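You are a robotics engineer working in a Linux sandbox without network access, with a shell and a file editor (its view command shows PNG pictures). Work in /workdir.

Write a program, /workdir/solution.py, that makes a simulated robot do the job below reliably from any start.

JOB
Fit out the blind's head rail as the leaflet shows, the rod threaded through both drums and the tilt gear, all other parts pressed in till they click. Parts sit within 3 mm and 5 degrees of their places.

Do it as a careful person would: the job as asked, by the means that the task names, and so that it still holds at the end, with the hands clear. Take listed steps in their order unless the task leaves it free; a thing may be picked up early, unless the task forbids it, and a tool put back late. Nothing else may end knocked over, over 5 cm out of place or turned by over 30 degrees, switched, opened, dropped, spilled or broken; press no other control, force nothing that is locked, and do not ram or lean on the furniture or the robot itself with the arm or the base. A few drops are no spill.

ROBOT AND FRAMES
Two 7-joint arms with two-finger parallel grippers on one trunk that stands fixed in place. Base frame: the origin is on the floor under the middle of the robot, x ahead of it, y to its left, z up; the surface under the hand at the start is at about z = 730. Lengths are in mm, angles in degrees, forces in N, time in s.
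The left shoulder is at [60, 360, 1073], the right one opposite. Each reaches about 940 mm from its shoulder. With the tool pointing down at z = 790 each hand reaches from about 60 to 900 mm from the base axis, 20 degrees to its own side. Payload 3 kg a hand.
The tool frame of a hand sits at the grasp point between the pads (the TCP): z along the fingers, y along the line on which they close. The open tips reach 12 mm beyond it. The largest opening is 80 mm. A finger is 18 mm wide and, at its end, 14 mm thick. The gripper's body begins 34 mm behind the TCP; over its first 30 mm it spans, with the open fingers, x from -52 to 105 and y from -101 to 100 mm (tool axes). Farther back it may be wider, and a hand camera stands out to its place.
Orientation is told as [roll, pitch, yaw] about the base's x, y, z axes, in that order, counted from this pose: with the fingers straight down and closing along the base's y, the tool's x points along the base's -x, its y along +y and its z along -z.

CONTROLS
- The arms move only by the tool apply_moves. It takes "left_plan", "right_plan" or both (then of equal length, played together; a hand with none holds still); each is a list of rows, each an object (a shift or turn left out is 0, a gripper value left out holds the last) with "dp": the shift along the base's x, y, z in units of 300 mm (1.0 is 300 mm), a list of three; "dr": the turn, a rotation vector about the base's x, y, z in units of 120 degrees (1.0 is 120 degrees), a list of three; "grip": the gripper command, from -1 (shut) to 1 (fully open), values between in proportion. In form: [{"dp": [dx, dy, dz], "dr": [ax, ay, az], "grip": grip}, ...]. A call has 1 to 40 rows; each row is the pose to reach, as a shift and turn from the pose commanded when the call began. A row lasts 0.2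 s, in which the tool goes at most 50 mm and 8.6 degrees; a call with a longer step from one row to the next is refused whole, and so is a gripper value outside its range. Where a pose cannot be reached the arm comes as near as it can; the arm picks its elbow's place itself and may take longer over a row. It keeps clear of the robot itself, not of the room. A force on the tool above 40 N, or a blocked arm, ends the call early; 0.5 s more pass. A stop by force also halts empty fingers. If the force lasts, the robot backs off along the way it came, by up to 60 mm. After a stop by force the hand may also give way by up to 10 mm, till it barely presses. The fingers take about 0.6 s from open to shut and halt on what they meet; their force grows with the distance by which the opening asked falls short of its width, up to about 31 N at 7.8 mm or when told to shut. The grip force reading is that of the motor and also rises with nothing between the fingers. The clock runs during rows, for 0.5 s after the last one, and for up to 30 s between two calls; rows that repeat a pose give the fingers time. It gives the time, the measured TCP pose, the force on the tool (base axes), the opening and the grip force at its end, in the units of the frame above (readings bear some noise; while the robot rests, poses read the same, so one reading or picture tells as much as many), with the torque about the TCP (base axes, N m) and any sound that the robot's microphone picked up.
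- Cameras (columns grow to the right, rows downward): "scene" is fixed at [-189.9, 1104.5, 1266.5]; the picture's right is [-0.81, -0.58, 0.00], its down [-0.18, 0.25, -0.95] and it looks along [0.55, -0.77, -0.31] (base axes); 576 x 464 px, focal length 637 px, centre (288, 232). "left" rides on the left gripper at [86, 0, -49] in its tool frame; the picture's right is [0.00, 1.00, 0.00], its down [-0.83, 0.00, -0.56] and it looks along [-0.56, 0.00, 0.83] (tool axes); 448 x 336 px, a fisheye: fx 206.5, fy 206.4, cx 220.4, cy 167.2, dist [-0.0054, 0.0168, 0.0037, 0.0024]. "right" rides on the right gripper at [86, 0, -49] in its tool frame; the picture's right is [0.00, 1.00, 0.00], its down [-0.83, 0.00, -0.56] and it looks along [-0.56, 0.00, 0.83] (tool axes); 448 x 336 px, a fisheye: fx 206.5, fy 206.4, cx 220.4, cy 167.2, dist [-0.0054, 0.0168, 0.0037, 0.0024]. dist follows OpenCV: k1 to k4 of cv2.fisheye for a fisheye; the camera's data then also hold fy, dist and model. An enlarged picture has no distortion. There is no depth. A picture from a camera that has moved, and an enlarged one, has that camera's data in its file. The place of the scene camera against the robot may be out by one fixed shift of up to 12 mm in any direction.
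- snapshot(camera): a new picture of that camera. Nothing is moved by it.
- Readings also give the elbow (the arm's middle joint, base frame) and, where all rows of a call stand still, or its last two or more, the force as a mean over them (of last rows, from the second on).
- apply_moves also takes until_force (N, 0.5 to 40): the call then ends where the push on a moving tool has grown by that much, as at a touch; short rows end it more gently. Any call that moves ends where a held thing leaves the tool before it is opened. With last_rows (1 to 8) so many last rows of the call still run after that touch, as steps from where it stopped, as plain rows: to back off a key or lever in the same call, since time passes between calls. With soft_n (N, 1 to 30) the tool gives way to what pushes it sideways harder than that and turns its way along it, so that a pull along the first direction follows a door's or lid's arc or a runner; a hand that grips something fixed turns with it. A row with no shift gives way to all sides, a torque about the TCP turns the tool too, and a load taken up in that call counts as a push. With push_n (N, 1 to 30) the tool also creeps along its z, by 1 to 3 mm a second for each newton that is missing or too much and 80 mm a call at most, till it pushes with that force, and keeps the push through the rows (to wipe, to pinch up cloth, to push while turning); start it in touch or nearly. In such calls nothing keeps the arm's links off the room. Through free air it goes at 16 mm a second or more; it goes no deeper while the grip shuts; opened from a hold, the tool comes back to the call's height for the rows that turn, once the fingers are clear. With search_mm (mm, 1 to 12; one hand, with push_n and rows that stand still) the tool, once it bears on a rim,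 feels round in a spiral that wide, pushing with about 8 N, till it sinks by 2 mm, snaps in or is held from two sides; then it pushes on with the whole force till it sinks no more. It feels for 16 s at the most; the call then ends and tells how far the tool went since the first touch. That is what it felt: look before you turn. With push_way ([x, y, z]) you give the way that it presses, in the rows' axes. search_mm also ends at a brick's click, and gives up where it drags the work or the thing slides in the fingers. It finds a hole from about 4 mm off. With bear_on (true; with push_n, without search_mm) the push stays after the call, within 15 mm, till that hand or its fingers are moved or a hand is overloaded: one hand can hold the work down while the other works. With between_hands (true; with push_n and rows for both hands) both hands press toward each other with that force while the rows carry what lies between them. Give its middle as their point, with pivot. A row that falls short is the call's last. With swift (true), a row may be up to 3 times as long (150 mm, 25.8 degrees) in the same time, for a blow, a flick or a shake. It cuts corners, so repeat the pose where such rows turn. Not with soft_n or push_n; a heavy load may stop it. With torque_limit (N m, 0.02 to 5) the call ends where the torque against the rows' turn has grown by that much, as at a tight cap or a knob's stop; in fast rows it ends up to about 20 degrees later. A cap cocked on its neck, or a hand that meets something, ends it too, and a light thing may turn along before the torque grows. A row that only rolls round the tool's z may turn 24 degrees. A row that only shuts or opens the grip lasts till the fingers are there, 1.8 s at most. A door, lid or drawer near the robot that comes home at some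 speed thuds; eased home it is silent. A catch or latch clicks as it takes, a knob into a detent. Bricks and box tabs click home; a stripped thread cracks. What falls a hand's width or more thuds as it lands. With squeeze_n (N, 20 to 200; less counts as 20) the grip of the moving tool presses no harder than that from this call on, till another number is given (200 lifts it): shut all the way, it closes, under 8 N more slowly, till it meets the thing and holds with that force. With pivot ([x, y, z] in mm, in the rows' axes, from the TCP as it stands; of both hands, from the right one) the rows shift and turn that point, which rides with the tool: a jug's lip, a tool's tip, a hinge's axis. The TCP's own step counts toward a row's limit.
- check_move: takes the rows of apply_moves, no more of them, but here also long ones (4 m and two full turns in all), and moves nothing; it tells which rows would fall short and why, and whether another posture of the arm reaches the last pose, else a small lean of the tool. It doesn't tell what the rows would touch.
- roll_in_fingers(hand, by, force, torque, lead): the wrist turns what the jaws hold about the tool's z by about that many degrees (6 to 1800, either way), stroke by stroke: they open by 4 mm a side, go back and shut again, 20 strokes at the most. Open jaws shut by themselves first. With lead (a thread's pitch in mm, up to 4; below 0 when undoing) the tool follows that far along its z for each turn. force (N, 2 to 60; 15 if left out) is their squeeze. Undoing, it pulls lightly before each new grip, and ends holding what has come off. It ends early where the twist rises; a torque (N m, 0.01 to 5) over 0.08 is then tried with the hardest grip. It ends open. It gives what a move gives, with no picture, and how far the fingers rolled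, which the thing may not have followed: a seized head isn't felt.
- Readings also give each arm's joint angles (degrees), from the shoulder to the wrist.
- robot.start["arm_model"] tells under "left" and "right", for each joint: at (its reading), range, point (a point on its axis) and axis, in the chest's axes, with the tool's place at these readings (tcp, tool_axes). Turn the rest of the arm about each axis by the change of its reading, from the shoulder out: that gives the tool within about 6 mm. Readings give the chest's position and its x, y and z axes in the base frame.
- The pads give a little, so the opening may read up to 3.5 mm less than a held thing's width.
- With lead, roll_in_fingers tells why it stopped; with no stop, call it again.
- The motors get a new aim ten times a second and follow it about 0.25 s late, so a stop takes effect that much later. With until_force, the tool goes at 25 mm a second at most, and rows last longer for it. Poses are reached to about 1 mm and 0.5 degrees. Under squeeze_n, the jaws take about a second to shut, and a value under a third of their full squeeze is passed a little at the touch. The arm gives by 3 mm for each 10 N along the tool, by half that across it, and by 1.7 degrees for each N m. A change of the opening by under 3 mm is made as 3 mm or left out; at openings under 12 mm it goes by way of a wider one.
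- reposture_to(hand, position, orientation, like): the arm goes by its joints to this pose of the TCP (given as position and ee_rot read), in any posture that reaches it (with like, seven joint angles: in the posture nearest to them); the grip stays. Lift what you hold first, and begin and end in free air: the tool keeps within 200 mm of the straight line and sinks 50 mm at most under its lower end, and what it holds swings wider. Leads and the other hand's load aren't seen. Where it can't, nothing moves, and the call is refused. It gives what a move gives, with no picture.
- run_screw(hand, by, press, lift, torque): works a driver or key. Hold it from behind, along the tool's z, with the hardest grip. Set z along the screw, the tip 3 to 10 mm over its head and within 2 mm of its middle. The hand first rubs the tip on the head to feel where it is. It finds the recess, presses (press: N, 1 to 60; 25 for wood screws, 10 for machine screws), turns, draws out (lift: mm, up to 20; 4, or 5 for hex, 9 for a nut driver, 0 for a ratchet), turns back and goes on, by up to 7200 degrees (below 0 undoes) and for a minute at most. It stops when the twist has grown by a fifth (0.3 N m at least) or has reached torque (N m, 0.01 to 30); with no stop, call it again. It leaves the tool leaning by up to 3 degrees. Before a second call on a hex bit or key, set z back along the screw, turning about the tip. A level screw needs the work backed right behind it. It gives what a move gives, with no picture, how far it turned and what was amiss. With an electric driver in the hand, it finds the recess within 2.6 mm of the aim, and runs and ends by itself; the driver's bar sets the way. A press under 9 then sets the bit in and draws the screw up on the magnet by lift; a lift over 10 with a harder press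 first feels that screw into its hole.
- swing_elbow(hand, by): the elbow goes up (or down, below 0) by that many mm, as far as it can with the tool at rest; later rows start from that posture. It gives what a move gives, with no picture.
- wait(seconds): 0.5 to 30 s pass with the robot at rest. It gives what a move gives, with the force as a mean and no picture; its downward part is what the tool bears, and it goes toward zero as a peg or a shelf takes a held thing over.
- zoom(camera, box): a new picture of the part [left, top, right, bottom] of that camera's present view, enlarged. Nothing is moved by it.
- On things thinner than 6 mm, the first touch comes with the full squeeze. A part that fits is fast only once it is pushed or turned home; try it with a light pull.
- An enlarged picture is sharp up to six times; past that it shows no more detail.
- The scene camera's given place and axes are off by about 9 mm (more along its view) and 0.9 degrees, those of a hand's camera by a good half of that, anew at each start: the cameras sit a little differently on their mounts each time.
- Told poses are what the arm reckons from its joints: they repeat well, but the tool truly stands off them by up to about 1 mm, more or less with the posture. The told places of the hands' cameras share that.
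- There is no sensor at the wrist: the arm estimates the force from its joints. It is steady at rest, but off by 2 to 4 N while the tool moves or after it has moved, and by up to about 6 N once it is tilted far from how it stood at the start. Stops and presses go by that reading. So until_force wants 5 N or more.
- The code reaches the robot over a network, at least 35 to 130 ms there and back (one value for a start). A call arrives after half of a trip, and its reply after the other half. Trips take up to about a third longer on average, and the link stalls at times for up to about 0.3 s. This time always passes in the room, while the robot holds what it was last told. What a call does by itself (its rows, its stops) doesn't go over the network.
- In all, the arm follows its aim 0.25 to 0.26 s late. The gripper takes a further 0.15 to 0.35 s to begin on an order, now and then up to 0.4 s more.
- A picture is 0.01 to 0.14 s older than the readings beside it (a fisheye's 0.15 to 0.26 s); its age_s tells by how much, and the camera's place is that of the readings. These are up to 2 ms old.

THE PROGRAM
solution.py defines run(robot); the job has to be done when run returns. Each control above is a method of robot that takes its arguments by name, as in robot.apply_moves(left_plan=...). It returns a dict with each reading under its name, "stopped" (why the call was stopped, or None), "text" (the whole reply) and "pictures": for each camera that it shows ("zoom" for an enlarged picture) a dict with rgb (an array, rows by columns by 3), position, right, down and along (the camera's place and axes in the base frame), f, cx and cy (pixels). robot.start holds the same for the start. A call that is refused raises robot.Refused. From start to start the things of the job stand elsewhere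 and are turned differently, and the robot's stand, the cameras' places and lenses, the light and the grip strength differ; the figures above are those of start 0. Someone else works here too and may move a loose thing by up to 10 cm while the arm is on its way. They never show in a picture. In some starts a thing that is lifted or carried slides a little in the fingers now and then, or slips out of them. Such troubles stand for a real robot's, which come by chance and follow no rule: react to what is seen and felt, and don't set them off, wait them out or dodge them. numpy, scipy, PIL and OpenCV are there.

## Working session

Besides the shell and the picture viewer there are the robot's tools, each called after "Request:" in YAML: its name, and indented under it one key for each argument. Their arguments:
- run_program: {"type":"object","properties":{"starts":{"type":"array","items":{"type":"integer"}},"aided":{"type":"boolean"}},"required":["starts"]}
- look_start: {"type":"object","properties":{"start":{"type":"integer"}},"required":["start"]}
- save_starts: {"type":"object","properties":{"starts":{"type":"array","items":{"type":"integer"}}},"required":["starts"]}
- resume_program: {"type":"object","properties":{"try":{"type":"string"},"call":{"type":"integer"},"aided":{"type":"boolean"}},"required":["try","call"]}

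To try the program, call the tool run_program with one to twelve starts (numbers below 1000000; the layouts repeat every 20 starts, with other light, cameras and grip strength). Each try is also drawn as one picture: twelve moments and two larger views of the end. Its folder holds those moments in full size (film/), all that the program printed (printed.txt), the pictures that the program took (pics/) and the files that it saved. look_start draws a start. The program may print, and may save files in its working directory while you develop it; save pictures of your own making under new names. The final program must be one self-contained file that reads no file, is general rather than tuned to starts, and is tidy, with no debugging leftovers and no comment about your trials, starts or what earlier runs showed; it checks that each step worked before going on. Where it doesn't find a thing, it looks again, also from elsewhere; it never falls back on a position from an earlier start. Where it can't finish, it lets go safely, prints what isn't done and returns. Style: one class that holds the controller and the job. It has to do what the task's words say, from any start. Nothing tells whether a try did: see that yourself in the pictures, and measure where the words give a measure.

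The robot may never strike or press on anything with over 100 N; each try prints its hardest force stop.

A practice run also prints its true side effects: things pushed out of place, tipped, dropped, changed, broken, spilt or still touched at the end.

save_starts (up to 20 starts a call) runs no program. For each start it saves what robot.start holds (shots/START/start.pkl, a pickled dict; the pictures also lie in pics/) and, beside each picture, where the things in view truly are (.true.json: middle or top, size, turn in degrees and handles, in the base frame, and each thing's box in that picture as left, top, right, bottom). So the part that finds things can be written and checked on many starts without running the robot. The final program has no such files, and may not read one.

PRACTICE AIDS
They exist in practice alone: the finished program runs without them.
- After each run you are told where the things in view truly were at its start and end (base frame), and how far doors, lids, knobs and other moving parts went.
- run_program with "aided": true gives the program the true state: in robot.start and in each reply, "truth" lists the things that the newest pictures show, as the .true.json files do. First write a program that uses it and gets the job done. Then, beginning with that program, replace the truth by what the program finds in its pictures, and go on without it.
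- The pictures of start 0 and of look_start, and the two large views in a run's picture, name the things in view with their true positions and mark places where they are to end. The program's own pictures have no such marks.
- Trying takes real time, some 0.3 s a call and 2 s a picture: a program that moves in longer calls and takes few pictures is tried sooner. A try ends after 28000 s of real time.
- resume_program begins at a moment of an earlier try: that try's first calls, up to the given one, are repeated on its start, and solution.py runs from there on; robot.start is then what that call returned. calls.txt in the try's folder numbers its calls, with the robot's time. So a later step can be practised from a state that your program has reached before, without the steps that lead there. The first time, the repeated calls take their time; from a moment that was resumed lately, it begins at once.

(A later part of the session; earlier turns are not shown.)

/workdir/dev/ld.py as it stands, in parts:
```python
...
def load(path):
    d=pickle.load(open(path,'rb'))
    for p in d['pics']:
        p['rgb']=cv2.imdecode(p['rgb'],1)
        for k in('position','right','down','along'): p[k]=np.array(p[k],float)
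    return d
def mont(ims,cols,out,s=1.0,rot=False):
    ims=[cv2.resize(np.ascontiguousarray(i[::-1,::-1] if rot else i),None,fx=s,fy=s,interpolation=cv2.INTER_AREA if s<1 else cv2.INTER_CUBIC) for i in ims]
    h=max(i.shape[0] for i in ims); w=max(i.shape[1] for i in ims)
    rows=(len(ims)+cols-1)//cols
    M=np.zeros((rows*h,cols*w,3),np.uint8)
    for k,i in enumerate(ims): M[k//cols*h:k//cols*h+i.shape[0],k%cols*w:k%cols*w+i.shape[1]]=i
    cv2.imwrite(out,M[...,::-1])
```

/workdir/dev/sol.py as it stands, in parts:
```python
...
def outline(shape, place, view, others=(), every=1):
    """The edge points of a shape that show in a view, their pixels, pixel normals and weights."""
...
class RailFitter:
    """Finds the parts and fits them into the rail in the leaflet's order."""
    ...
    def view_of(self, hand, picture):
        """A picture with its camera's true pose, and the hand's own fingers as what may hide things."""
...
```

```bash
cd /workdir; cat dev/src/40_grips.py dev/src/50_job.py; cat dev/build.py dev/rec.py dev/run_survey.py
```

```text
# ---------------------------------------------------------------- the hands

HANDS = ('left', 'right')
SIDE = {'left': 1, 'right': -1}
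DOWN = np.diag([-1.0, 1.0, -1.0, 1.0])
CAMERA_AT = np.array([86.0, 0.0, -49.0])
CAMERA_DIP = 55.8
PARKED = {'left': pose((350, 520, 1050)) @ DOWN, 'right': pose((350, -450, 1050)) @ DOWN}
CLEAR_Z = BOARD_Z + 70
GUARD = 12.0
PRESS = 27.0


def shoulder(hand):
    return np.array([60.0, 360.0 * SIDE[hand], 1073.0])


def gripper(tool, opening):
    """The fingers and the palm of a hand as things."""
    fingers = [make_thing(SHAPES['finger'], tool @ pose(turn=(0, 0, yaw)) @ pose((0, opening / 2, 0))) for yaw in (0, 180)]
    return fingers + [make_thing(SHAPES['palm'], tool)]


def wrist_of(hand, tool):
    """Where the wrist joint is expected: behind the tool and off its axis, toward the elbow."""
    behind = carry(tool, (0, 0, -207))
    elbow = shoulder(hand) + (behind - shoulder(hand)) * (0.35, 0.35, 0) + (0, 0, 230)
    aside = np.cross(tool[:3, 2], np.cross(elbow - behind, tool[:3, 2]))
    return behind + 88 * aside / max(length(aside), 1e-6)


def room_for(hand, tool, opening, things):
    """How far a hand in that pose keeps from the things."""
    parts = [*gripper(tool, opening), make_thing(SHAPES['camera'], tool)]
    points = np.vstack([carry(part.pose, part.shape.skin) for part in parts])
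    return min(clearance(points, things), clearance(wrist_of(hand, tool)[None], things, 75) - 60)


def yaw_and_lean(hand, tool):
    """A tool's turn as a yaw from the middle of the wrist's range, that middle, and a lean."""
    axis = np.cross((0, 0, 1), -tool[:3, 2])
    lean = axis / max(length(axis), 1e-9) * angle_between(tool[:3, 2], (0, 0, -1))
    middle = heading(tool[:3, 3] - shoulder(hand)) - 45 * SIDE[hand]
    return (heading((pose(turn=-lean) @ tool @ DOWN)[:, 0]) - middle + 180) % 360 - 180, middle, lean


def strain(hand, tool):
    """How awkward a pose is for an arm: 0 is easy, over 1 is out of the question."""
    yaw, _, _ = yaw_and_lean(hand, tool)
    return max(abs(yaw) / 150, (length(wrist_of(hand, tool) - shoulder(hand)) - 450) / 260, 0)


def poses_between(hand, first, last, step, turn_step=8.0):
    """Poses on the straight way to last, turning the way round that the wrist allows."""
    (yaw0, middle0, lean0), (yaw1, middle1, lean1) = yaw_and_lean(hand, first), yaw_and_lean(hand, last)
    start = np.array([*first[:3, 3], *lean0, yaw0 + middle0])
    change = np.array([*last[:3, 3], *lean1, yaw1 + middle1]) - start
    count = int(max(length(change[:3]) / step, (length(change[3:6]) + abs(change[6])) / turn_step)) + 1
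    stages = (start + change * k / count for k in range(1, count + 1))
    return [pose(stage[:3], stage[3:6]) @ pose(turn=(0, 0, stage[6])) @ DOWN for stage in stages]


def row_to(origin, target):
    return {'dp': ((target[:3, 3] - origin[:3, 3]) / 300).tolist(), 'dr': (turn_of(target @ inverse(origin)) / 120).tolist()}


def viewing(point, distance, bearing, dip):
    """The tool's pose from which its camera looks at the point along that bearing, down by dip."""
    ahead = carry(pose(turn=(0, 0, bearing)) @ pose(turn=(0, dip, 0)), (distance, 0, 0))
    turn = pose(turn=(0, 0, bearing)) @ pose(turn=(0, dip - CAMERA_DIP, 0)) @ DOWN
    return shifted(turn, point - ahead - carry(turn, CAMERA_AT))


def mount_error(numbers):
    """The shift and turn of a camera on its mount, in the tool's frame."""
    return pose(CAMERA_AT) @ pose(numbers[:3], numbers[3:6]) @ pose(-CAMERA_AT)


# ---------------------------------------------------------------- the controller and the job

class RailFitter:
    """Finds the parts and fits them into the rail in the leaflet's order."""

    def __init__(self, robot):
        self.robot = robot
        self.readings = robot.start
        self.clicks = 0
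        self.mounts = {hand: np.eye(4) for hand in HANDS}
        self.casts = {hand: np.zeros(2) for hand in HANDS}
        self.lenses = {}
        self.board = self.rail = None
        self.fixtures, self.loose, self.fitted = [], [], []
        self.held = None

    # ---- moving

    def tool(self, hand):
        turn = Rotation.from_euler('xyz', self.readings[f'{hand}_ee_rot'], degrees=True).as_rotvec(degrees=True)
        return pose(self.readings[f'{hand}_position'], turn) @ DOWN

    def opening(self, hand):
        return self.readings[f'{hand}_opening']

    def play(self, plans, **options):
        """Plays rows on one or both arms; tells whether they ran to their end."""
        count = max(len(rows) for rows in plans.values())
        plans = {f'{hand}_plan': rows + rows[-1:] * (count - len(rows)) for hand, rows in plans.items()}
        self.readings = self.robot.apply_moves(**plans, **options)
        heard = [line for line in self.readings['text'].splitlines() if line.startswith('heard')]
        self.clicks += any('snap' in line or 'click' in line for line in heard)
        return not self.readings['stopped']

    def follow(self, ways, step=45.0, opening=None, **options):
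        """Moves each hand through its poses, straight from one to the next; tells whether all arrived."""
        pending = {}
        for hand, targets in ways.items():
            pending[hand] = []
            for first, last in zip([self.tool(hand), *targets], targets):
                pending[hand] += poses_between(hand, first, last, step) + [last]
        grip = {} if opening is None else {'grip': min(opening / 40 - 1, 1.0)}
        while pending:
            plans = {hand: [{**row_to(self.tool(hand), place), **grip} for place in places[:40]] for hand, places in pending.items()}
            if not self.play(plans, **options):
                return False
            pending = {hand: places[40:] for hand, places in pending.items() if places[40:]}
        return all(length(self.tool(hand)[:3, 3] - targets[-1][:3, 3]) < 5 for hand, targets in ways.items())

    def move(self, hand, *targets, **options):
        """A move through free air, which has to succeed."""
        if not self.follow({hand: list(targets)}, **options):
            raise RuntimeError(f'the {hand} hand was stopped: {self.readings["stopped"] or "out of reach"}')

    def trim(self, hand, target):
        """Takes out what a move has left of its error."""
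        for _ in range(3):
            error = inverse(self.tool(hand)) @ target
            if length(error[:3, 3]) < 0.35 and length(turn_of(error)) < 0.2:
                return
            self.move(hand, target)

    def set_opening(self, hand, opening):
        for _ in range(2):
            self.play({hand: [{'grip': min(opening / 40 - 1, 1.0)}] * 2})
            if opening == 0 or abs(self.opening(hand) - opening) < 2:
                return

    def raised(self, tool):
        """The pose straight over this one at which the hand and its load clear all that is on the board."""
        things = gripper(tool, 80) + [make_thing(SHAPES['camera'], tool)]
        if self.held:
            things.append(make_thing(self.held.part.shape, tool @ self.held.pose))
        lowest = min(carry(thing.pose, thing.shape.corners)[:, 2].min() for thing in things)
        return shifted(tool, (0, 0, max(CLEAR_Z - lowest, 0)))

    def route(self, hand, first, last):
        """Poses that lead over all things from first to last, round the leaflet if need be."""
        ends = [self.raised(first), self.raised(last)]
        for retreat in (0, 60, 130):
            corners = [shifted(end, (-retreat, 0, retreat / 2)) for end in ends] if retreat else ends
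            way = [self.raised(place) for place in poses_between(hand, *corners, 90, 32)]
            tall = [thing for thing in self.fixtures if thing.name == 'leaflet']
            if all(room_for(hand, place, 80, tall) > 10 for place in way[:-1]):
                break
        lift = max(0.0, *(high[2, 3] - low[2, 3] for high, low in zip(way, poses_between(hand, *corners, 90, 32))))
        way = [ends[0], *(shifted(corner, (0, 0, lift)) for corner in corners), ends[1], last]
        return [place for before, place in zip([first, *way], way) if not np.allclose(before, place, atol=1e-3)] or [last]

    def travel(self, hand, target, **options):
        self.park(HANDS[1 - HANDS.index(hand)])
        self.move(hand, *self.route(hand, self.tool(hand), target), **options)

    def park(self, hand):
        if length(self.tool(hand)[:3, 3] - PARKED[hand][:3, 3]) > 20 and not (self.held and self.held.hand == hand):
            self.move(hand, *self.route(hand, self.tool(hand), PARKED[hand]))

    def reaches(self, hand, targets):
        """Whether the arm can go to these poses in turn, each by way of the raised one."""
        self.park(HANDS[1 - HANDS.index(hand)])
        way = [self.tool(hand)]
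        for target in targets:
            for corner in (self.raised(way[-1]), self.raised(target), target):
                way += poses_between(hand, way[-1], corner, 400, 45)
        try:
            reply = self.robot.check_move(**{f'{hand}_plan': [row_to(way[0], place) for place in way[1:41]]})
        except self.robot.Refused:
            return False
        return 'every row is in reach' in reply['text']

    # ---- looking

    def view_of(self, hand, picture):
        """A picture with its camera's true pose, and the hand's own fingers as what may hide things."""
        eye, tool = pose(picture['position']), self.tool(hand)
        eye[:3, :3] = Rotation.from_matrix(np.transpose([picture[axis] for axis in ('right', 'down', 'along')])).as_matrix()
        rgb = np.asarray(picture['rgb'], np.uint8)
        return SimpleNamespace(
            rgb=rgb, tensor=edge_tensor(rgb), cast=self.casts[hand], colours={}, tool=tool,
            eye=tool @ self.mounts[hand] @ inverse(tool) @ eye, lens=picture.get('dist'),
            centre=np.array([picture['cx'], picture['cy']]) - 0.5, focal=(picture['f'], picture.get('fy', picture['f'])),
            blinds=[thing for each in HANDS for thing in gripper(self.tool(each), self.opening(each))])

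    def snapshot(self, hand):
        self.lenses[hand] = self.view_of(hand, self.robot.snapshot(camera=hand)['pictures'][hand])
        return self.lenses[hand]

    def zoom(self, hand, point, radius):
        """An enlarged view of what lies within the radius round the point; None if that is out of sight."""
        wide = self.lenses[hand]
        aimed = SimpleNamespace(**{**vars(wide), 'eye': self.tool(hand) @ inverse(wide.tool) @ wide.eye})
        pixel = project(aimed, [point])[0]
        if not in_frame(aimed, pixel, 8):
            return None
        size = np.array(wide.rgb.shape[1::-1])
        half = np.clip(wide.focal[0] * np.arctan(radius / length(point - aimed.eye[:3, 3])), 38, 160)
        pixel = np.clip(pixel, half, size - half)
        frame = [int(value) for value in (*(pixel - half), *(pixel + half))]
        return self.view_of(hand, self.robot.zoom(camera=hand, box=frame)['pictures']['zoom'])

    def around(self, *apart):
        """All things but those named."""
        return [thing for thing in self.fixtures + self.fitted + self.loose if not any(thing is one for one in apart)]

    # ---- getting to know the cameras and the work place

    def overview(self, middle, dip=76):
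        """Wide views of both hands from high over the board."""
        ways = {}
        for hand, aside in (('left', 270), ('right', -130)):
            eye = carry(middle, (10, aside, 385))
            ways[hand] = self.route(hand, self.tool(hand), viewing(eye, 0, heading(middle[:, 0]), dip))
        if not self.follow(ways, opening=80):
            raise RuntimeError('the hands did not get over the board')
        return [self.snapshot(hand) for hand in HANDS]

    def find_board(self):
        """Finds the board, and the cameras' places on their mounts from their own finger pads."""
        views = []
        for middle in ((420, -50), (540, -110), (420, 70)):
            for hand, view in zip(HANDS, self.overview(pose((*middle, BOARD_Z)), 80)):
                self.casts[hand] = cast_of(view)
                self.mounts[hand] = self.pads_error(view) @ self.mounts[hand]
                views.append(self.snapshot(hand))
            place = board_from(views)
            if place is not None:
                break
        else:
            raise RuntimeError('the work board is not in sight')
        place = refine(SHAPES['board'], place, views, (8, 8, 0, 0, 0, 1), reaches=(14, 10, 6, 4))
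        self.board = make_thing(SHAPES['board'], place, 'board')
        self.rail = make_thing(SHAPES['rail'], place @ pose(RAIL_ON_BOARD), 'rail')
        self.fixtures = [self.board, self.rail, make_thing(SHAPES['rests'], place, 'rests'),
                         make_thing(SHAPES['table'], np.eye(4), 'table')]

    @staticmethod
    def pads_error(view):
        """The camera's shift that explains where it sees the open finger pads."""
        view = SimpleNamespace(**{**vars(view), 'blinds': []})
        ray = -CAMERA_AT / length(CAMERA_AT)
        shifts = shift_grid(18, 0.7) @ [np.cross(ray, (0, 1, 0)), (0, 1, 0), ray] @ view.tool[:3, :3].T
        places = [view.tool @ pose(depth * ray) for depth in range(-17, 18, 2)]
        places = search(SHAPES['pads'], places, shifts, [view], kind='gear', cell=0.7, keep=5)
        place, score = best_fit(SHAPES['pads'], places, [view], (5, 5, 5, 0, 0, 0), reaches=(2, 1.5, 1))
        return pose(-(inverse(view.tool) @ place)[:3, 3]) if score > 0.4 else np.eye(4)

    def calibrate(self, hand):
        """Measures a camera's mount from its finger pads and from four views of the rail; gives the rail's pose."""
        rail, shape = self.rail.pose, self.rail.shape
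        aim = np.array([0, 120.0 * SIDE[hand], 8])
        bearing = heading(carry(rail, aim) - shoulder(hand))
        views = []
        for turn, dip in ((0, 88), (70 * SIDE[hand], 60), (0, 52), (-90 * SIDE[hand], 60)):
            self.travel(hand, viewing(carry(rail, aim), 215, bearing + turn, dip))
            views.append(self.zoom(hand, carry(self.tool(hand), (-25, 0, 80)), 125))

        def seen(index):
            tool, own = views[index].tool, slice(10 + 6 * index, 16 + 6 * index)
            return lambda n: (tool @ inverse(mount_error(n[own]) @ mount_error(n)) @ inverse(tool)
                              @ rail @ pose(n[6:9], (0, 0, n[9])))

        spread = np.array([0.8] * 3 + [0.4] * 3 + [8, 8, 0.5, 1] + ([0.4] * 3 + [0.1] * 3) * len(views))
        marks, slopes, offsets = aim + box((0,), (-60, 60), (0,)), [], []
        for index, view in enumerate(views):
            places = search(shape, [rail @ pose((0, y, 0)) for y in range(-16, 17, 2)],
                            np.outer(np.arange(-14, 15), rail[:3, 0]), [view], view.blinds, cell=1.0, keep=6)
            place, score = best_fit(shape, places, [view], (3, 3, 1, 0.2, 0.2, 1), reaches=(2.5, 1.5, 1))
            if score > 0.5:
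                before = project(view, carry(rail, marks))
                offsets += list((project(view, carry(place, marks)) - before).ravel())
                slopes += list(np.transpose([(project(view, carry(seen(index)(step), marks)) - before).ravel() * 100
                                             for step in np.eye(len(spread)) / 100]))
        if len(offsets) < 8:
            raise RuntimeError('the rail does not show where its jig is')
        slopes = np.array(slopes)
        start = np.linalg.solve(slopes.T @ slopes + np.diag(0.4 / spread ** 2), slopes.T @ offsets)
        sightings = [(shape, view, seen(index), view.blinds) for index, view in enumerate(views)]
        sightings += [(SHAPES['pads'], view, lambda n, tool=view.tool: tool @ inverse(mount_error(n)), []) for view in views]
        numbers = fit_edges(sightings, spread, (2.5, 2, 1.5, 1, 1), start)
        self.mounts[hand] = mount_error(numbers) @ self.mounts[hand]
        return rail @ pose(numbers[6:9], (0, 0, numbers[9]))

    def prepare(self):
        self.find_board()
        rails = [self.calibrate(hand) for hand in HANDS]
        ends = [carry(rail, (0, 120 * SIDE[hand], 0)) for hand, rail in zip(HANDS, rails)]
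        self.rail.pose = pose((*np.mean(ends, axis=0)[:2], BOARD_Z), (0, 0, heading(ends[0] - ends[1]) - 90))

    def survey(self, kinds):
        """Finds the leaflet and the loose parts of these kinds anew."""
        self.loose, missing = [], list(kinds)
        for shift, dip, groups in (((0, 0, 0), 76, 3), ((-60, 90, -40), 70, 4), ((60, -110, -40), 90, 4)):
            views = self.overview(self.board.pose @ pose(shift), dip)
            if not any(thing.name == 'leaflet' for thing in self.fixtures):
                place, clearness = leaflet_from(views, self.board)
                if clearness > 0.6:
                    self.fixtures.append(make_thing(SHAPES['leaflet'], place, 'leaflet'))
            close_ups = {}
            for kind in sorted(set(missing), key=SEARCH_ORDER.index):
                for part in self.find(kind, missing.count(kind), views, close_ups, groups):
                    self.loose.append(part)
                    missing.remove(kind)
            if not missing:
                break

    def find(self, kind, count, views, close_ups, groups):
        """Up to count parts of a kind, from the wide views and from close-ups of the likely spots in them."""
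        known = [thing for thing in self.around() if thing.name not in ('board', 'table', 'rests')]
        if kind == 'rod':
            place = rod_from(views, self.board, known)
            if place is None:
                return []
            return [make_thing(SHAPES[kind], refine(SHAPES[kind], place, views, (5, 10, 8, 1, 0, 2), known, (10, 6, 4)), kind)]
        found = []
        for spot in likely_spots(views, kind, self.board, known, count + 3):
            near = next((key for key in close_ups if length(spot - key) < 15), tuple(spot))
            if near not in close_ups:
                close_ups[near] = [view for view in (self.zoom(hand, spot, 72) for hand in HANDS) if view]
            place, score = identify(kind, spot, close_ups[near], self.around(), groups)
            if score > 0.6:
                part = make_thing(SHAPES[kind], settle(kind, place, close_ups[near], self.around()), kind)
                part.views, part.score = close_ups[near], score
                found.append(part)
                found.sort(key=lambda one: -one.score)
                found = [one for k, one in enumerate(found)
                         if all(length(middle_of(one) - middle_of(other)) > 20 for other in found[:k])]
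            if sum(one.score > 0.78 for one in found) >= count:
                break
        return found[:count]

import glob,sys
src=''.join(open(f).read() for f in sorted(glob.glob('/workdir/dev/src/*.py')))
open('/workdir/dev/sol.py','w').write(src.rstrip()+'\n')
if len(sys.argv)>1:
    extra=''.join(open(f).read() for f in sys.argv[1:] if f!='clean')
    open('/workdir/solution.py','w').write(src.rstrip()+'\n'+extra)


# ---- development recorder
import pickle as _pk, time as _tm
class _Rec:
    def __init__(s, robot):
        s._r = robot; s.start = robot.start; s.Refused = robot.Refused; s.log = []; s.f = open('log.txt', 'w'); s.t0 = _tm.time()
        s._keep('start', {}, robot.start); s.truth = {}; s.t = 0
    def _keep(s, name, kw, o):
        o = dict(o); P = {}
        for k, p in (o.get('pictures') or {}).items():
            p = dict(p); p['rgb'] = cv2.imencode('.png', np.asarray(p['rgb'], np.uint8))[1]; P[k] = p
        o['pictures'] = P
        s.log.append((name, kw, o))
    def say(s, *a):
        print(f'[{len(s.log) - 1}]', *a, file=s.f, flush=True)
    def __getattr__(s, name):
        def call(**kw):
            try: o = getattr(s._r, name)(**kw)
            except s.Refused as e:
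                s.log.append((name, kw, dict(refused=str(e)))); s.say('REFUSED', name, str(e)[:300]); raise
            s._keep(name, kw, o)
            if name in ('apply_moves', 'wait'):
                s.t = o['t']
                ex = [l for l in o['text'].split('\n') if l.startswith('heard')]
                for h in ('left', 'right'):
                    if h + '_plan' in kw:
                        op = {k: v for k, v in kw.items() if not k.endswith('_plan')}
                        s.say(f"  t{o['t']} {h[0].upper()} n{len(kw[h + '_plan'])} p{o[h + '_position']} r{o[h + '_ee_rot']} F{o[h + '_wrist_force']} o{o[h + '_opening']}", op or '', (o['stopped'] or '')[:150], ex or '')
            elif name == 'check_move': s.say('  check', o['text'][:400].replace('\n', ' | '))
            return o
        return call
    def dump(s):
        _pk.dump(s.log, open('calls.pkl', 'wb')); s.say('real', round(_tm.time() - s.t0), 'sim', s.t)
def _fmt(x):
    if isinstance(x, np.ndarray) and x.shape == (4, 4): return f'<{x[:3, 3].round(1).tolist()} {turn_of(x).round(1).tolist()}>'
    if isinstance(x, np.ndarray): return str(x.round(2).tolist()) if x.size < 12 else '[..]'
    if isinstance(x, (float, np.floating)): return f'{x:.2f}'
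    if isinstance(x, (list, tuple)): return '(' + ', '.join(_fmt(i) for i in x) + ')' if len(x) < 8 else '(..)'
    if isinstance(x, SimpleNamespace):
        if hasattr(x, 'rgb'): return 'view'
        if hasattr(x, 'planes'): return next(k for k, v in SHAPES.items() if v is x)
        return '{' + ' '.join(f'{k}={_fmt(v)}' for k, v in vars(x).items() if k not in ('views', 'shape')) + '}'
    if isinstance(x, dict): return '{..}'
    return str(x)
def _trace(rec, holder, names, nargs=2):
    for n in names:
        f = holder.get(n) if isinstance(holder, dict) else getattr(holder, n, None)
        if f is None: continue
        def w(*a, _f=f, _n=n, **k):
            t = _tm.process_time()
            try: r = _f(*a, **k)
            except RuntimeError as e:
                rec.say(_n, 'RAISED', e); raise
            rec.say(_n, *[_fmt(x) for x in a[:nargs]], '->', _fmt(r), f'{_tm.process_time() - t:.1f}s')
            return r
        if isinstance(holder, dict): holder[n] = w
        else: setattr(holder, n, w)
def run(robot):
    rec = _Rec(robot); job = RailFitter(rec)
    _trace(rec, globals(), ['identify', 'leaflet_from', 'rod_from', 'board_from']); _trace(rec, globals(), ['likely_spots'], 0)
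    _trace(rec, job, ['calibrate', 'pads_error'])
    try:
        job.prepare()
        job.survey(['rod', 'brace', 'lock', 'drum', 'drum', 'gear', 'cradle', 'cradle', 'plug', 'plug'])
        for t in job.loose: rec.say('FOUND', _fmt(t))
        _pk.dump(dict(mounts=job.mounts, casts=job.casts, things=[(t.name, t.pose, getattr(t, 'score', 0)) for t in job.fixtures + job.loose]), open('state.pkl', 'wb'))
        print(len(job.loose), 'found')
    finally: rec.dump()
```

```bash
cd /workdir; ls runs runs/009_start7; grep -v '^\[[0-9]*\]   t' runs/009_start7/log.txt | cut -c1-230; echo; grep -v '^\[[0-9]*\]   t' runs/009_start16/log.txt | cut -c1-230 | tail -40
```

```text
runs:
002_start1
003_start0
004_start0
005_start0
006_start0
007_start0
008_start1
008_start10
008_start13
008_start14
008_start16
008_start17
008_start18
008_start3
008_start4
008_start5
008_start7
008_start9
009_start16
009_start7

runs/009_start7:
calls.pkl
calls.txt
film
film.png
log.txt
pics
printed.txt
solution.py
state.pkl
[3] pads_error view -> <[5.1, 0.1, -1.3] [0.0, 0.0, 0.0]> 0.3s
[4] pads_error view -> <[2.6, 4.0, -4.2] [0.0, 0.0, 0.0]> 0.3s
[5] board_from (view, view) -> <[522.0, -128.0, 748.0] [0.0, 0.0, 0.0]> 0.1s
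[14] calibrate left -> <[440.5, -2.9, 748.4] [0.0, 0.0, 0.2]> 5.2s
[23] calibrate right -> <[439.8, -3.3, 748.1] [0.0, 0.0, 0.0]> 5.5s
[26] leaflet_from (view, view) {pose=<[518.9, -129.5, 748.0] [0.0, 0.0, 0.1]> name=board} -> (<[757.9, -124.9, 730.0] [-0.0, 0.0, -0.7]>, 1.58) 2.7s
[26] rod_from (view, view) {pose=<[518.9, -129.5, 748.0] [0.0, 0.0, 0.1]> name=board} -> <[643.3, -133.3, 763.0] [0.0, 0.0, 1.0]> 2.6s
[26] likely_spots -> ([548.53, -109.65, 758.0], [518.53, -34.65, 758.0], [633.53, -484.65, 758.0], [548.53, -354.65, 758.0]) 1.4s
[28] identify brace [548.53, -109.65, 758.0] -> (<[547.3, -113.2, 747.5] [0.3, -0.2, 180.0]>, 0.62) 9.4s
[30] identify brace [518.53, -34.65, 758.0] -> (None, 0.00) 9.8s
[32] identify brace [633.53, -484.65, 758.0] -> (None, 0.00) 10.1s
[34] identify brace [548.53, -354.65, 758.0] -> (None, 0.00) 7.8s
[34] likely_spots -> ([468.53, -364.65, 758.0], [318.53, -304.65, 758.0], [313.53, -139.65, 758.0], [318.53, -399.65, 758.0]) 0.9s
[36] identify lock [468.53, -364.65, 758.0] -> (<[463.7, -368.9, 749.2] [1.6, 0.4, 34.0]>, 0.72) 8.5s
[37] identify lock [318.53, -304.65, 758.0] -> (<[315.1, -269.3, 749.2] [80.5, -80.0, -63.1]>, 0.52) 5.1s
[39] identify lock [313.53, -139.65, 758.0] -> (None, 0.00) 10.6s
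[40] identify lock [318.53, -399.65, 758.0] -> (None, 0.00) 3.2s
[40] likely_spots -> ([548.53, -274.65, 758.0], [548.53, -364.65, 758.0], [628.53, 210.35, 758.0], [633.53, -484.65, 758.0], [363.53, 350.35, 758.0]) 0.9s
[42] identify drum [548.53, -274.65, 758.0] -> (<[549.8, -268.7, 748.4] [-1.8, 0.5, 179.9]>, 0.64) 9.7s
[42] identify drum [548.53, -364.65, 758.0] -> (<[547.5, -353.0, 749.1] [1.2, 0.3, 0.4]>, 0.58) 11.3s
[44] identify drum [628.53, 210.35, 758.0] -> (<[628.5, 204.4, 750.5] [-1.1, -2.1, 85.8]>, 0.23) 9.4s
[44] identify drum [633.53, -484.65, 758.0] -> (<[663.2, -512.4, 746.9] [-1.5, -9.1, 167.9]>, 0.07) 12.1s
[45] identify drum [363.53, 350.35, 758.0] -> (<[327.7, 382.5, 758.5] [41.9, 7.9, 60.6]>, 0.24) 3.7s
[45] likely_spots -> ([588.53, 275.35, 758.0], [313.53, -124.65, 758.0], [708.53, 80.35, 758.0], [308.53, -164.65, 758.0]) 1.2s
[47] identify gear [588.53, 275.35, 758.0] -> (<[611.5, 280.0, 761.0] [-125.2, 0.3, 120.8]>, 0.36) 11.5s
[49] identify gear [313.53, -124.65, 758.0] -> (<[306.9, -120.6, 750.5] [50.0, -9.7, 75.0]>, 0.27) 10.9s
[51] identify gear [708.53, 80.35, 758.0] -> (<[693.9, 95.1, 745.9] [83.2, 43.2, 41.4]>, 0.64) 9.1s
[53] identify gear [308.53, -164.65, 758.0] -> (<[321.5, -182.5, 769.8] [39.4, -26.1, -157.4]>, 0.30) 10.7s
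[53] likely_spots -> ([518.53, -34.65, 758.0], [588.53, 275.35, 758.0], [523.53, 440.35, 758.0], [313.53, -104.65, 758.0], [633.53, -484.65, 758.0]) 1.2s
[53] identify cradle [518.53, -34.65, 758.0] -> (<[519.2, -33.2, 748.7] [0.0, -0.4, 93.2]>, 0.52) 11.0s
[53] identify cradle [588.53, 275.35, 758.0] -> (<[595.5, 281.1, 742.3] [-9.8, -27.6, -136.7]>, 0.74) 14.3s
[54] identify cradle [523.53, 440.35, 758.0] -> (<[531.1, 472.6, 763.8] [44.3, -3.8, -8.5]>, 0.38) 6.1s
[56] identify cradle [313.53, -104.65, 758.0] -> (<[306.9, -133.9, 767.8] [-41.1, -31.1, -167.4]>, 0.22) 13.7s
[56] identify cradle [633.53, -484.65, 758.0] -> (<[634.8, -480.3, 745.0] [39.3, 2.7, 12.1]>, 0.29) 15.4s
[56] likely_spots -> ([633.53, -484.65, 758.0], [518.53, 440.35, 758.0], [518.53, -34.65, 758.0], [378.53, 365.35, 758.0], [483.53, 415.35, 758.0]) 1.2s
[56] identify plug [633.53, -484.65, 758.0] -> (<[629.9, -474.4, 746.4] [-1.2, -0.2, 0.3]>, 0.67) 9.8s
[56] identify plug [518.53, 440.35, 758.0] -> (<[515.3, 433.3, 751.5] [30.7, 2.4, -5.7]>, 0.52) 4.2s
[56] identify plug [518.53, -34.65, 758.0] -> (<[518.9, -40.0, 734.9] [1.5, -8.9, -174.8]>, 0.55) 7.8s
[57] identify plug [378.53, 365.35, 758.0] -> (<[390.2, 354.6, 758.3] [7.4, 31.7, 65.7]>, 0.41) 4.8s
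[58] identify plug [483.53, 415.35, 758.0] -> (<[511.9, 433.9, 751.3] [30.9, 6.0, -3.5]>, 0.49) 4.6s
[61] likely_spots -> ([548.53, -359.65, 758.0], [628.53, 205.35, 758.0], [468.53, 440.35, 758.0], [508.53, 435.35, 758.0]) 1.3s
[62] identify drum [548.53, -359.65, 758.0] -> (<[561.8, -347.6, 769.4] [-106.1, -2.2, 144.7]>, 0.59) 21.4s
[64] identify drum [628.53, 205.35, 758.0] -> (<[676.2, 170.6, 796.3] [92.0, -66.4, -135.8]>, 0.18) 49.1s
[65] identify drum [468.53, 440.35, 758.0] -> (<[495.5, 411.1, 780.6] [18.1, -29.0, -32.7]>, 0.31) 21.4s
[66] identify drum [508.53, 435.35, 758.0] -> (<[502.6, 404.5, 784.9] [16.8, -38.6, -40.9]>, 0.30) 22.3s
[66] likely_spots -> ([518.53, -34.65, 758.0], [493.53, 440.35, 758.0], [453.53, 435.35, 758.0], [533.53, 435.35, 758.0]) 0.6s
[68] identify cradle [518.53, -34.65, 758.0] -> (<[519.4, -30.8, 744.0] [1.1, -1.1, 94.9]>, 0.66) 52.5s
[69] identify cradle [493.53, 440.35, 758.0] -> (<[527.2, 450.4, 795.6] [-15.1, 131.5, 101.8]>, 0.37) 12.2s
[70] identify cradle [453.53, 435.35, 758.0] -> (<[499.1, 459.0, 824.9] [9.7, -129.1, -46.4]>, 0.30) 12.3s
[71] identify cradle [533.53, 435.35, 758.0] -> (<[532.5, 434.3, 777.0] [-19.3, 104.8, 132.2]>, 0.42) 12.8s
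[71] likely_spots -> ([493.53, 440.35, 758.0], [453.53, 435.35, 758.0], [533.53, 435.35, 758.0], [353.53, 350.35, 758.0]) 0.5s
[71] identify plug [493.53, 440.35, 758.0] -> (<[480.0, 444.5, 803.6] [54.8, 93.7, 11.0]>, 0.44) 8.6s
[71] identify plug [453.53, 435.35, 758.0] -> (<[494.5, 435.2, 814.0] [20.6, -107.4, -30.7]>, 0.42) 10.4s
[71] identify plug [533.53, 435.35, 758.0] -> (<[488.6, 427.8, 827.0] [58.0, 119.8, 1.7]>, 0.44) 9.3s
[72] identify plug [353.53, 350.35, 758.0] -> (<[384.4, 328.3, 791.3] [40.2, -90.2, 4.4]>, 0.50) 11.6s
[75] likely_spots -> ([548.53, -354.65, 758.0], [293.53, -699.65, 758.0], [303.53, -659.65, 758.0], [308.53, 170.35, 758.0]) 1.3s
[77] identify drum [548.53, -354.65, 758.0] -> (<[551.4, -353.3, 782.8] [0.2, -166.6, -0.1]>, 0.60) 26.0s
[78] identify drum [293.53, -699.65, 758.0] -> (<[303.5, -666.1, 733.1] [5.8, 22.7, -2.9]>, 0.25) 19.3s
[79] identify drum [303.53, -659.65, 758.0] -> (<[316.2, -633.2, 758.6] [15.0, 42.1, 91.3]>, 0.20) 19.9s
[80] identify drum [308.53, 170.35, 758.0] -> (<[326.7, 149.6, 739.0] [34.7, 11.3, 86.2]>, 0.18) 13.6s
[80] likely_spots -> ([543.53, 440.35, 758.0], [303.53, -699.65, 758.0], [303.53, 155.35, 758.0], [308.53, -659.65, 758.0]) 0.6s
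[81] identify plug [543.53, 440.35, 758.0] -> (<[547.2, 465.0, 789.4] [65.4, 94.8, 11.1]>, 0.46) 13.8s
[81] identify plug [303.53, -699.65, 758.0] -> (<[324.1, -691.4, 750.9] [-30.5, 82.2, 96.9]>, 0.48) 14.2s
[82] identify plug [303.53, 155.35, 758.0] -> (<[255.4, 174.2, 762.1] [59.0, 7.0, 68.2]>, 0.56) 18.0s
[82] identify plug [308.53, -659.65, 758.0] -> (<[273.9, -685.4, 741.9] [57.5, 71.8, 70.8]>, 0.51) 19.8s
[82] FOUND {pose=<[639.5, -131.7, 774.7] [-0.1, -0.0, -0.0]> name=rod}
[82] FOUND {pose=<[547.4, -113.3, 748.0] [0.0, -0.0, 179.8]> name=brace score=0.62}
[82] FOUND {pose=<[463.6, -369.5, 748.0] [-0.0, 0.0, 34.0]> name=lock score=0.72}
[82] FOUND {pose=<[549.4, -268.7, 748.4] [0.0, 0.5, 179.9]> name=drum score=0.64}
[82] FOUND {pose=<[693.9, 95.1, 745.9] [83.2, 43.2, 41.4]> name=gear score=0.64}
[82] FOUND {pose=<[595.5, 281.1, 742.3] [-9.8, -27.6, -136.7]> name=cradle score=0.74}
[82] FOUND {pose=<[629.7, -473.5, 748.0] [0.0, 0.0, 0.1]> name=plug score=0.67}
[82] FOUND {pose=<[519.4, -30.8, 744.0] [1.1, -1.1, 94.9]> name=cradle score=0.66}
[82] FOUND {pose=<[547.5, -353.3, 749.2] [0.1, 0.0, 0.1]> name=drum score=0.60}
[82] real 1120 sim 482.6

[42] identify lock [273.02, -168.34, 758.0] -> (None, 0.00) 9.6s
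[42] likely_spots -> ([498.02, -123.34, 758.0], [498.02, -213.34, 758.0], [583.02, 361.66, 758.0], [583.02, -333.34, 758.0], [313.02, 496.66, 758.0]) 1.2s
[44] identify drum [498.02, -123.34, 758.0] -> (<[508.1, -118.4, 750.4] [0.3, -33.1, -0.2]>, 0.65) 10.4s
[44] identify drum [498.02, -213.34, 758.0] -> (<[505.2, -204.1, 748.5] [35.7, 0.0, -176.4]>, 0.60) 11.8s
[46] identify drum [583.02, 361.66, 758.0] -> (<[578.2, 351.9, 749.2] [-6.4, 10.3, 87.0]>, 0.25) 9.0s
[46] identify drum [583.02, -333.34, 758.0] -> (<[618.8, -370.6, 754.1] [29.8, -34.2, -173.5]>, 0.10) 12.5s
[47] identify drum [313.02, 496.66, 758.0] -> (<[291.3, 477.4, 748.1] [-1.0, -0.6, 16.6]>, 0.24) 5.4s
[47] likely_spots -> ([548.02, 456.66, 758.0], [648.02, 256.66, 758.0], [263.02, 206.66, 758.0], [263.02, 161.66, 758.0]) 1.6s
[49] identify gear [548.02, 456.66, 758.0] -> (<[544.6, 440.8, 762.9] [15.2, 125.4, 114.4]>, 0.49) 13.6s
[51] identify gear [648.02, 256.66, 758.0] -> (<[653.5, 252.6, 727.3] [2.4, 0.8, 170.2]>, 0.72) 9.3s
[53] identify gear [263.02, 206.66, 758.0] -> (<[252.3, 198.5, 737.8] [25.8, 16.4, 87.0]>, 0.45) 11.2s
[55] identify gear [263.02, 161.66, 758.0] -> (<[254.4, 191.8, 742.0] [35.0, 5.0, 84.3]>, 0.30) 10.3s
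[55] likely_spots -> ([483.02, 106.66, 758.0], [583.02, -333.34, 758.0], [463.02, 586.66, 758.0], [548.02, 461.66, 758.0], [418.02, 546.66, 758.0]) 1.3s
[55] identify cradle [483.02, 106.66, 758.0] -> (<[483.4, 104.6, 746.8] [-0.1, -0.4, -119.5]>, 0.53) 12.2s
[55] identify cradle [583.02, -333.34, 758.0] -> (<[582.6, -319.1, 770.8] [92.0, 0.6, 1.0]>, 0.45) 9.8s
[56] identify cradle [463.02, 586.66, 758.0] -> (<[469.8, 618.5, 762.5] [38.5, -1.5, -6.1]>, 0.40) 6.7s
[56] identify cradle [548.02, 461.66, 758.0] -> (<[545.3, 444.6, 755.3] [14.9, 118.4, 120.8]>, 0.64) 15.8s
[57] identify cradle [418.02, 546.66, 758.0] -> (<[453.3, 582.0, 753.8] [52.0, 7.2, -71.4]>, 0.29) 6.1s
[57] likely_spots -> ([583.02, -333.34, 758.0], [463.02, 586.66, 758.0], [323.02, 506.66, 758.0], [483.02, 106.66, 758.0], [583.02, 361.66, 758.0]) 1.1s
[57] identify plug [583.02, -333.34, 758.0] -> (<[581.6, -324.8, 795.9] [-3.9, 176.9, -9.7]>, 0.72) 11.0s
[57] identify plug [463.02, 586.66, 758.0] -> (<[466.5, 594.7, 733.0] [29.4, 1.5, -6.9]>, 0.54) 3.9s
[57] identify plug [323.02, 506.66, 758.0] -> (<[321.4, 497.7, 760.8] [30.9, -21.1, 69.2]>, 0.42) 4.8s
[57] identify plug [483.02, 106.66, 758.0] -> (<[488.7, 107.0, 733.8] [3.0, -21.6, 50.7]>, 0.37) 8.1s
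[57] identify plug [583.02, 361.66, 758.0] -> (<[554.7, 357.4, 770.4] [-1.2, 90.3, -1.3]>, 0.80) 8.3s
[60] likely_spots -> ([483.02, 106.66, 758.0], [443.02, 586.66, 758.0], [408.02, 566.66, 758.0], [348.02, 521.66, 758.0]) 0.9s
[62] identify cradle [483.02, 106.66, 758.0] -> (<[483.2, 105.9, 749.6] [-0.9, 0.6, 60.3]>, 0.69) 54.3s
[63] identify cradle [443.02, 586.66, 758.0] -> (<[486.5, 605.7, 796.5] [17.5, -64.4, -44.8]>, 0.33) 25.5s
[64] identify cradle [408.02, 566.66, 758.0] -> (<[443.8, 574.2, 781.5] [38.8, -6.1, -42.4]>, 0.30) 26.6s
[65] identify cradle [348.02, 521.66, 758.0] -> (<[360.1, 516.2, 783.5] [78.6, 110.5, 99.0]>, 0.33) 23.9s
[65] FOUND {pose=<[591.4, 18.4, 771.4] [-0.1, -0.0, -0.0]> name=rod}
[65] FOUND {pose=<[498.2, 37.0, 748.0] [-0.0, 0.0, -2.3]> name=brace score=0.63}
[65] FOUND {pose=<[403.6, -171.6, 748.0] [0.0, -0.0, 75.7]> name=lock score=0.73}
[65] FOUND {pose=<[498.8, -118.4, 747.7] [0.3, -0.0, -0.1]> name=drum score=0.65}
[65] FOUND {pose=<[498.6, -204.1, 747.2] [-0.0, 0.0, -179.9]> name=drum score=0.60}
[65] FOUND {pose=<[653.5, 252.6, 727.3] [2.4, 0.8, 170.2]> name=gear score=0.72}
[65] FOUND {pose=<[545.3, 444.6, 755.3] [14.9, 118.4, 120.8]> name=cradle score=0.64}
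[65] FOUND {pose=<[554.7, 357.4, 770.4] [-1.2, 90.3, -1.3]> name=plug score=0.80}
[65] FOUND {pose=<[581.6, -324.8, 795.9] [-3.9, 176.9, -9.7]> name=plug score=0.72}
[65] FOUND {pose=<[483.6, 104.9, 748.0] [-0.0, 0.0, 60.4]> name=cradle score=0.69}
[65] real 712 sim 305.1
```

```bash
cd /workdir; cat dev/tv.py dev/ld.py dev/mont.py; python3 -c "
import json,glob
f=sorted(glob.glob('shots/7/pics/*true.json'))
print(f)
d=json.load(open(f[0])); print(json.dumps(d)[:1500])"
```

```text
import sys; sys.path.insert(0,'/workdir/dev')
from sol import *
from ld import *
import pickle,time
def mkview(p):
    eye=np.eye(4); eye[:3,:3]=np.array([p['right'],p['down'],p['along']]).T; eye[:3,3]=p['position']
    u,_,v=np.linalg.svd(eye[:3,:3]); eye[:3,:3]=u@v
    rgb=np.asarray(p['rgb'],np.uint8)
    V=SimpleNamespace(rgb=rgb,eye=eye,lens=p.get('dist'),centre=(p['cx']-.5,p['cy']-.5),focal=(p['f'],p.get('fy',p['f'])),tensor=edge_tensor(rgb),blinds=[],tag=p.get('tag'),hand=p.get('hand'))
    return V
def draw(view,things,s=2,others=()):
    im=cv2.resize(view.rgb,None,fx=s,fy=s,interpolation=cv2.INTER_CUBIC)
    for t in things:
        _,px,n,w=outline(t.shape,t.pose,view,[*view.blinds,*others])
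        for p,ww in zip(px,w):
            cv2.circle(im,tuple(np.round(((p+.5)*s-.5)*16).astype(int)),16,(255,0,255) if ww==1 else (0,255,255),-1,cv2.LINE_AA,4)
    return im
DOWN=np.diag([-1.,1.,-1.,1.])
def toolpose(p,r):
    T=np.eye(4); T[:3,:3]=Rotation.from_euler('xyz',r,degrees=True).as_matrix()@DOWN[:3,:3]; T[:3,3]=p; return T
def grip_things(tool,op):
    return [make_thing(SHAPES['finger'],tool@pose(turn=(0,0,a))@pose((0,op/2,0))) for a in (0,180)]+[make_thing(SHAPES['palm'],tool)]
import re
def load8(s):
    d=load(f'runs/008_start{s}/data.pkl')
    L=[(eval(m[0]),eval(m[1])) for m in re.findall(r'both +t\S+ p(\[.*?\]) r(\[.*?\])',open(f'runs/008_start{s}/printed.txt').read())]
    tools=[toolpose(*l) for l in L]
    V=[]
    for p in d['pics']:
        v=mkview(p); v.cast=np.zeros(2); V.append(v)
        v.tool=min(tools,key=lambda T:length(carry(T,(86,0,-49))-p['position'])); v.blinds=grip_things(v.tool,80)
    rod=[t for t in d['truth'] if t['name']=='tilt rod'][0]['centre']; B=np.array([rod[0]-121,rod[1],748])
    return V,d['truth'],B
STARTS=(1,3,4,5,7,9,10,13,14,16,17,18)
import pickle,cv2,numpy as np
def load(path):
    d=pickle.load(open(path,'rb'))
    for p in d['pics']:
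        p['rgb']=cv2.imdecode(p['rgb'],1)
        for k in('position','right','down','along'): p[k]=np.array(p[k],float)
    return d
def mont(ims,cols,out,s=1.0,rot=False):
    ims=[cv2.resize(np.ascontiguousarray(i[::-1,::-1] if rot else i),None,fx=s,fy=s,interpolation=cv2.INTER_AREA if s<1 else cv2.INTER_CUBIC) for i in ims]
    h=max(i.shape[0] for i in ims); w=max(i.shape[1] for i in ims)
    rows=(len(ims)+cols-1)//cols
    M=np.zeros((rows*h,cols*w,3),np.uint8)
    for k,i in enumerate(ims): M[k//cols*h:k//cols*h+i.shape[0],k%cols*w:k%cols*w+i.shape[1]]=i
    cv2.imwrite(out,M[...,::-1])
import sys
from PIL import Image, ImageDraw
# usage: mont.py out cols [rot] [s=scale] files...
out=sys.argv[1]; cols=int(sys.argv[2]); a=sys.argv[3:]
rot=False; sc=1
if a[0]=='rot': rot=True; a=a[1:]
if a[0].startswith('s='): sc=float(a[0][2:]); a=a[1:]
ims=[Image.open(f).convert('RGB') for f in a]
if sc!=1: ims=[i.resize((int(i.width*sc),int(i.height*sc)),Image.LANCZOS) for i in ims]
w=max(i.width for i in ims); h=max(i.height for i in ims)
W=Image.new('RGB',(w*cols,h*((len(ims)+cols-1)//cols)))
for k,i in enumerate(ims):
    if rot: i=i.rotate(180)
    ImageDraw.Draw(i).text((3,3),a[k].split('/')[-1][:-4],fill=(255,0,255))
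    W.paste(i,(w*(k%cols),h*(k//cols)))
W.save(out)
['shots/7/pics/000_left.true.json', 'shots/7/pics/000_right.true.json', 'shots/7/pics/000_scene.true.json']
{"time_s": 0.0, "things": [{"name": "tape drum", "centre": [548.0, -268.0, 766.0], "size": [50.0, 34.0, 34.0], "yaw": -90.0, "tilt": 0, "foot_top_z": [749.0, 783.0], "box": [48, 140, 68, 158]}, {"name": "tape drum", "centre": [548.0, -353.0, 766.0], "size": [50.0, 34.0, 34.0], "yaw": -90.0, "tilt": 0, "foot_top_z": [749.0, 783.0], "box": [25, 143, 44, 158]}, {"name": "tilt rod", "centre": [641.0, -133.0, 769.0], "size": [418.0, 7.0, 7.0], "yaw": -90.0, "tilt": 15, "foot_top_z": [765.0, 774.0], "box": [52, 181, 219, 190]}, {"name": "cord lock", "centre": [464.0, -369.0, 756.0], "size": [30.0, 50.0, 16.0], "yaw": 124.0, "tilt": 0, "foot_top_z": [748.0, 764.0], "box": [8, 100, 33, 132]}, {"name": "end plug", "centre": [630.0, 207.0, 773.0], "size": [12.0, 50.0, 50.0], "yaw": -90.0, "tilt": 0, "foot_top_z": [748.0, 798.0], "box": [279, 166, 296, 201]}, {"name": "drum cradle", "centre": [596.0, 289.0, 762.0], "size": [46.0, 50.0, 43.0], "yaw": -47.0, "tilt": 23, "foot_top_z": [729.0, 795.0], "box": [309, 145, 343, 185]}, {"name": "end plug", "centre": [630.0, -473.0, 773.0], "size": [12.0, 50.0, 50.0], "yaw": -90.0, "tilt": 0, "foot_top_z": [748.0, 798.0], "box": [9, 167, 31, 193]}, {"name": "drum cradle", "centre": [519.0, -33.0, 769.0], "size": [46.0, 50.0, 43.0], "yaw": -175.0, "tilt": 0, "foot_top_z": [748.0, 791.0], "box": [130, 111, 173, 149]}, {"name": "tilt gear", "centre": [715.0, 80.0, 747.0], "size": [34.0, 50.0, 50.0], "yaw": 94.0, "tilt": 90, "foot_top_z": [730.0, 764
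```

```bash
cd /workdir; ls runs/009_start7/pics | head -100; cat > dev/rl.py <<'EOF'
"""Load a recorded run and rebuild its views."""
import sys; sys.path.insert(0,'/workdir/dev')
import pickle, numpy as np, cv2
from sol import *
from ld import mont
def calls(run):
    L=pickle.load(open(f'/workdir/runs/{run}/calls.pkl','rb'))
    for n,k,o in L:
        for p in (o.get('pictures') or {}).values():
            p['rgb']=cv2.imdecode(p['rgb'],1)
    return L
class Fake:
    def __init__(s,start): s.start=start
def views(run):
    L=calls(run); st=pickle.load(open(f'/workdir/runs/{run}/state.pkl','rb'))
    job=RailFitter(Fake(L[0][2])); job.mounts=st['mounts']; job.casts=st['casts']
    V={}
    for i,(n,k,o) in enumerate(L):
        if n=='apply_moves' and 'refused' not in o: job.readings=o
        if n in('snapshot','zoom') and 'refused' not in o:
            V[i]=job.view_of(k['camera'],o['pictures'][k['camera'] if n=='snapshot' else 'zoom']); V[i].hand=k['camera']; V[i].kind=n
    return V,st,L
def draw(view,things,s=1,others=()):
    im=cv2.resize(view.rgb,None,fx=s,fy=s,interpolation=cv2.INTER_CUBIC)
    for t in things:
        _,px,n,w=outline(t.shape,t.pose,view,[*view.blinds,*others])
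        for p,ww in zip(px,w):
            cv2.circle(im,tuple(np.round(((p+.5)*s-.5)*16).astype(int)),16,(255,0,255) if ww==1 else (0,255,255),-1,cv2.LINE_AA,4)
    return im
def label(im,t):
    im=im.copy(); cv2.putText(im,str(t),(4,16),0,0.55,(255,0,0),2); return im
EOF
cat > dev/t9.py <<'EOF'
from rl import *
V,st,L=views('009_start7')
print({i:(v.hand[0],v.kind[0],v.rgb.shape[:2]) for i,v in V.items()})
mont([label(V[i].rgb,i) for i in (25,26,27,28,29,30,41,42,43,44,50,51)],4,'dev/out/a.png')
EOF
python3 dev/t9.py
```

```text
000_left.json
000_left.png
000_right.json
000_right.png
000_scene.json
000_scene.png
002_left.json
002_left.png
003_right.json
003_right.png
004_left.json
004_left.png
005_right.json
005_right.png
009_zoom.json
009_zoom.png
012_zoom.json
012_zoom.png
014_zoom.json
014_zoom.png
017_zoom.json
017_zoom.png
021_zoom.json
021_zoom.png
024_zoom.json
024_zoom.png
026_zoom.json
026_zoom.png
029_zoom.json
029_zoom.png
032_left.json
032_left.png
033_right.json
033_right.png
034_zoom.json
034_zoom.png
036_zoom.json
036_zoom.png
037_zoom.json
037_zoom.png
039_zoom.json
039_zoom.png
040_zoom.json
040_zoom.png
042_zoom.json
042_zoom.png
043_zoom.json
043_zoom.png
045_zoom.json
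045_zoom.png
046_zoom.json
046_zoom.png
048_zoom.json
048_zoom.png
049_zoom.json
049_zoom.png
051_zoom.json
051_zoom.png
052_zoom.json
052_zoom.png
053_zoom.json
053_zoom.png
055_zoom.json
055_zoom.png
056_zoom.json
056_zoom.png
057_zoom.json
057_zoom.png
059_zoom.json
059_zoom.png
060_zoom.json
060_zoom.png
062_zoom.json
062_zoom.png
063_zoom.json
063_zoom.png
064_zoom.json
064_zoom.png
066_zoom.json
066_zoom.png
067_zoom.json
067_zoom.png
069_zoom.json
069_zoom.png
070_zoom.json
070_zoom.png
071_zoom.json
071_zoom.png
072_zoom.json
072_zoom.png
074_zoom.json
074_zoom.png
075_zoom.json
075_zoom.png
076_zoom.json
076_zoom.png
078_zoom.json
078_zoom.png
080_left.json
080_left.png
{2: ('l', 's', (336, 448)), 3: ('r', 's', (336, 448)), 4: ('l', 's', (336, 448)), 5: ('r', 's', (336, 448)), 8: ('l', 'z', (448, 448)), 10: ('l', 'z', (448, 448)), 12: ('l', 'z', (448, 448)), 14: ('l', 'z', (448, 448)), 17: ('r', 'z', (448, 448)), 19: ('r', 'z', (448, 448)), 21: ('r', 'z', (448, 448)), 23: ('r', 'z', (448, 448)), 25: ('l', 's', (336, 448)), 26: ('r', 's', (336, 448)), 27: ('l', 'z', (448, 448)), 28: ('r', 'z', (448, 448)), 29: ('l', 'z', (448, 448)), 30: ('r', 'z', (448, 448)), 31: ('l', 'z', (448, 448)), 32: ('r', 'z', (448, 448)), 33: ('l', 'z', (448, 448)), 34: ('r', 'z', (448, 448)), 35: ('l', 'z', (448, 448)), 36: ('r', 'z', (448, 448)), 37: ('r', 'z', (448, 448)), 38: ('l', 'z', (448, 448)), 39: ('r', 'z', (448, 448)), 40: ('r', 'z', (448, 448)), 41: ('l', 'z', (448, 448)), 42: ('r', 'z', (448, 448)), 43: ('l', 'z', (448, 448)), 44: ('r', 'z', (448, 448)), 45: ('l', 'z', (448, 448)), 46: ('l', 'z', (448, 448)), 47: ('r', 'z', (448, 448)), 48: ('l', 'z', (448, 448)), 49: ('r', 'z', (448, 448)), 50: ('l', 'z', (448, 448)), 51: ('r', 'z', (448, 448)), 52: ('l', 'z', (448, 448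)), 53: ('r', 'z', (448, 448)), 54: ('l', 'z', (448, 448)), 55: ('l', 'z', (448, 448)), 56: ('r', 'z', (448, 448)), 57: ('l', 'z', (448, 448)), 58: ('l', 'z', (448, 448)), 60: ('l', 's', (336, 448)), 61: ('r', 's', (336, 448)), 62: ('r', 'z', (448, 448)), 63: ('l', 'z', (448, 448)), 64: ('r', 'z', (448, 448)), 65: ('l', 'z', (448, 448)), 66: ('l', 'z', (448, 448)), 67: ('l', 'z', (448, 448)), 68: ('r', 'z', (448, 448)), 69: ('l', 'z', (448, 448)), 70: ('l', 'z', (448, 448)), 71: ('l', 'z', (448, 448)), 72: ('l', 'z', (448, 448)), 74: ('l', 's', (336, 448)), 75: ('r', 's', (336, 448)), 76: ('l', 'z', (448, 448)), 77: ('r', 'z', (448, 448)), 78: ('r', 'z', (448, 448)), 79: ('r', 'z', (448, 448)), 80: ('l', 'z', (448, 448)), 81: ('l', 'z', (448, 448)), 82: ('l', 'z', (448, 448))}
```

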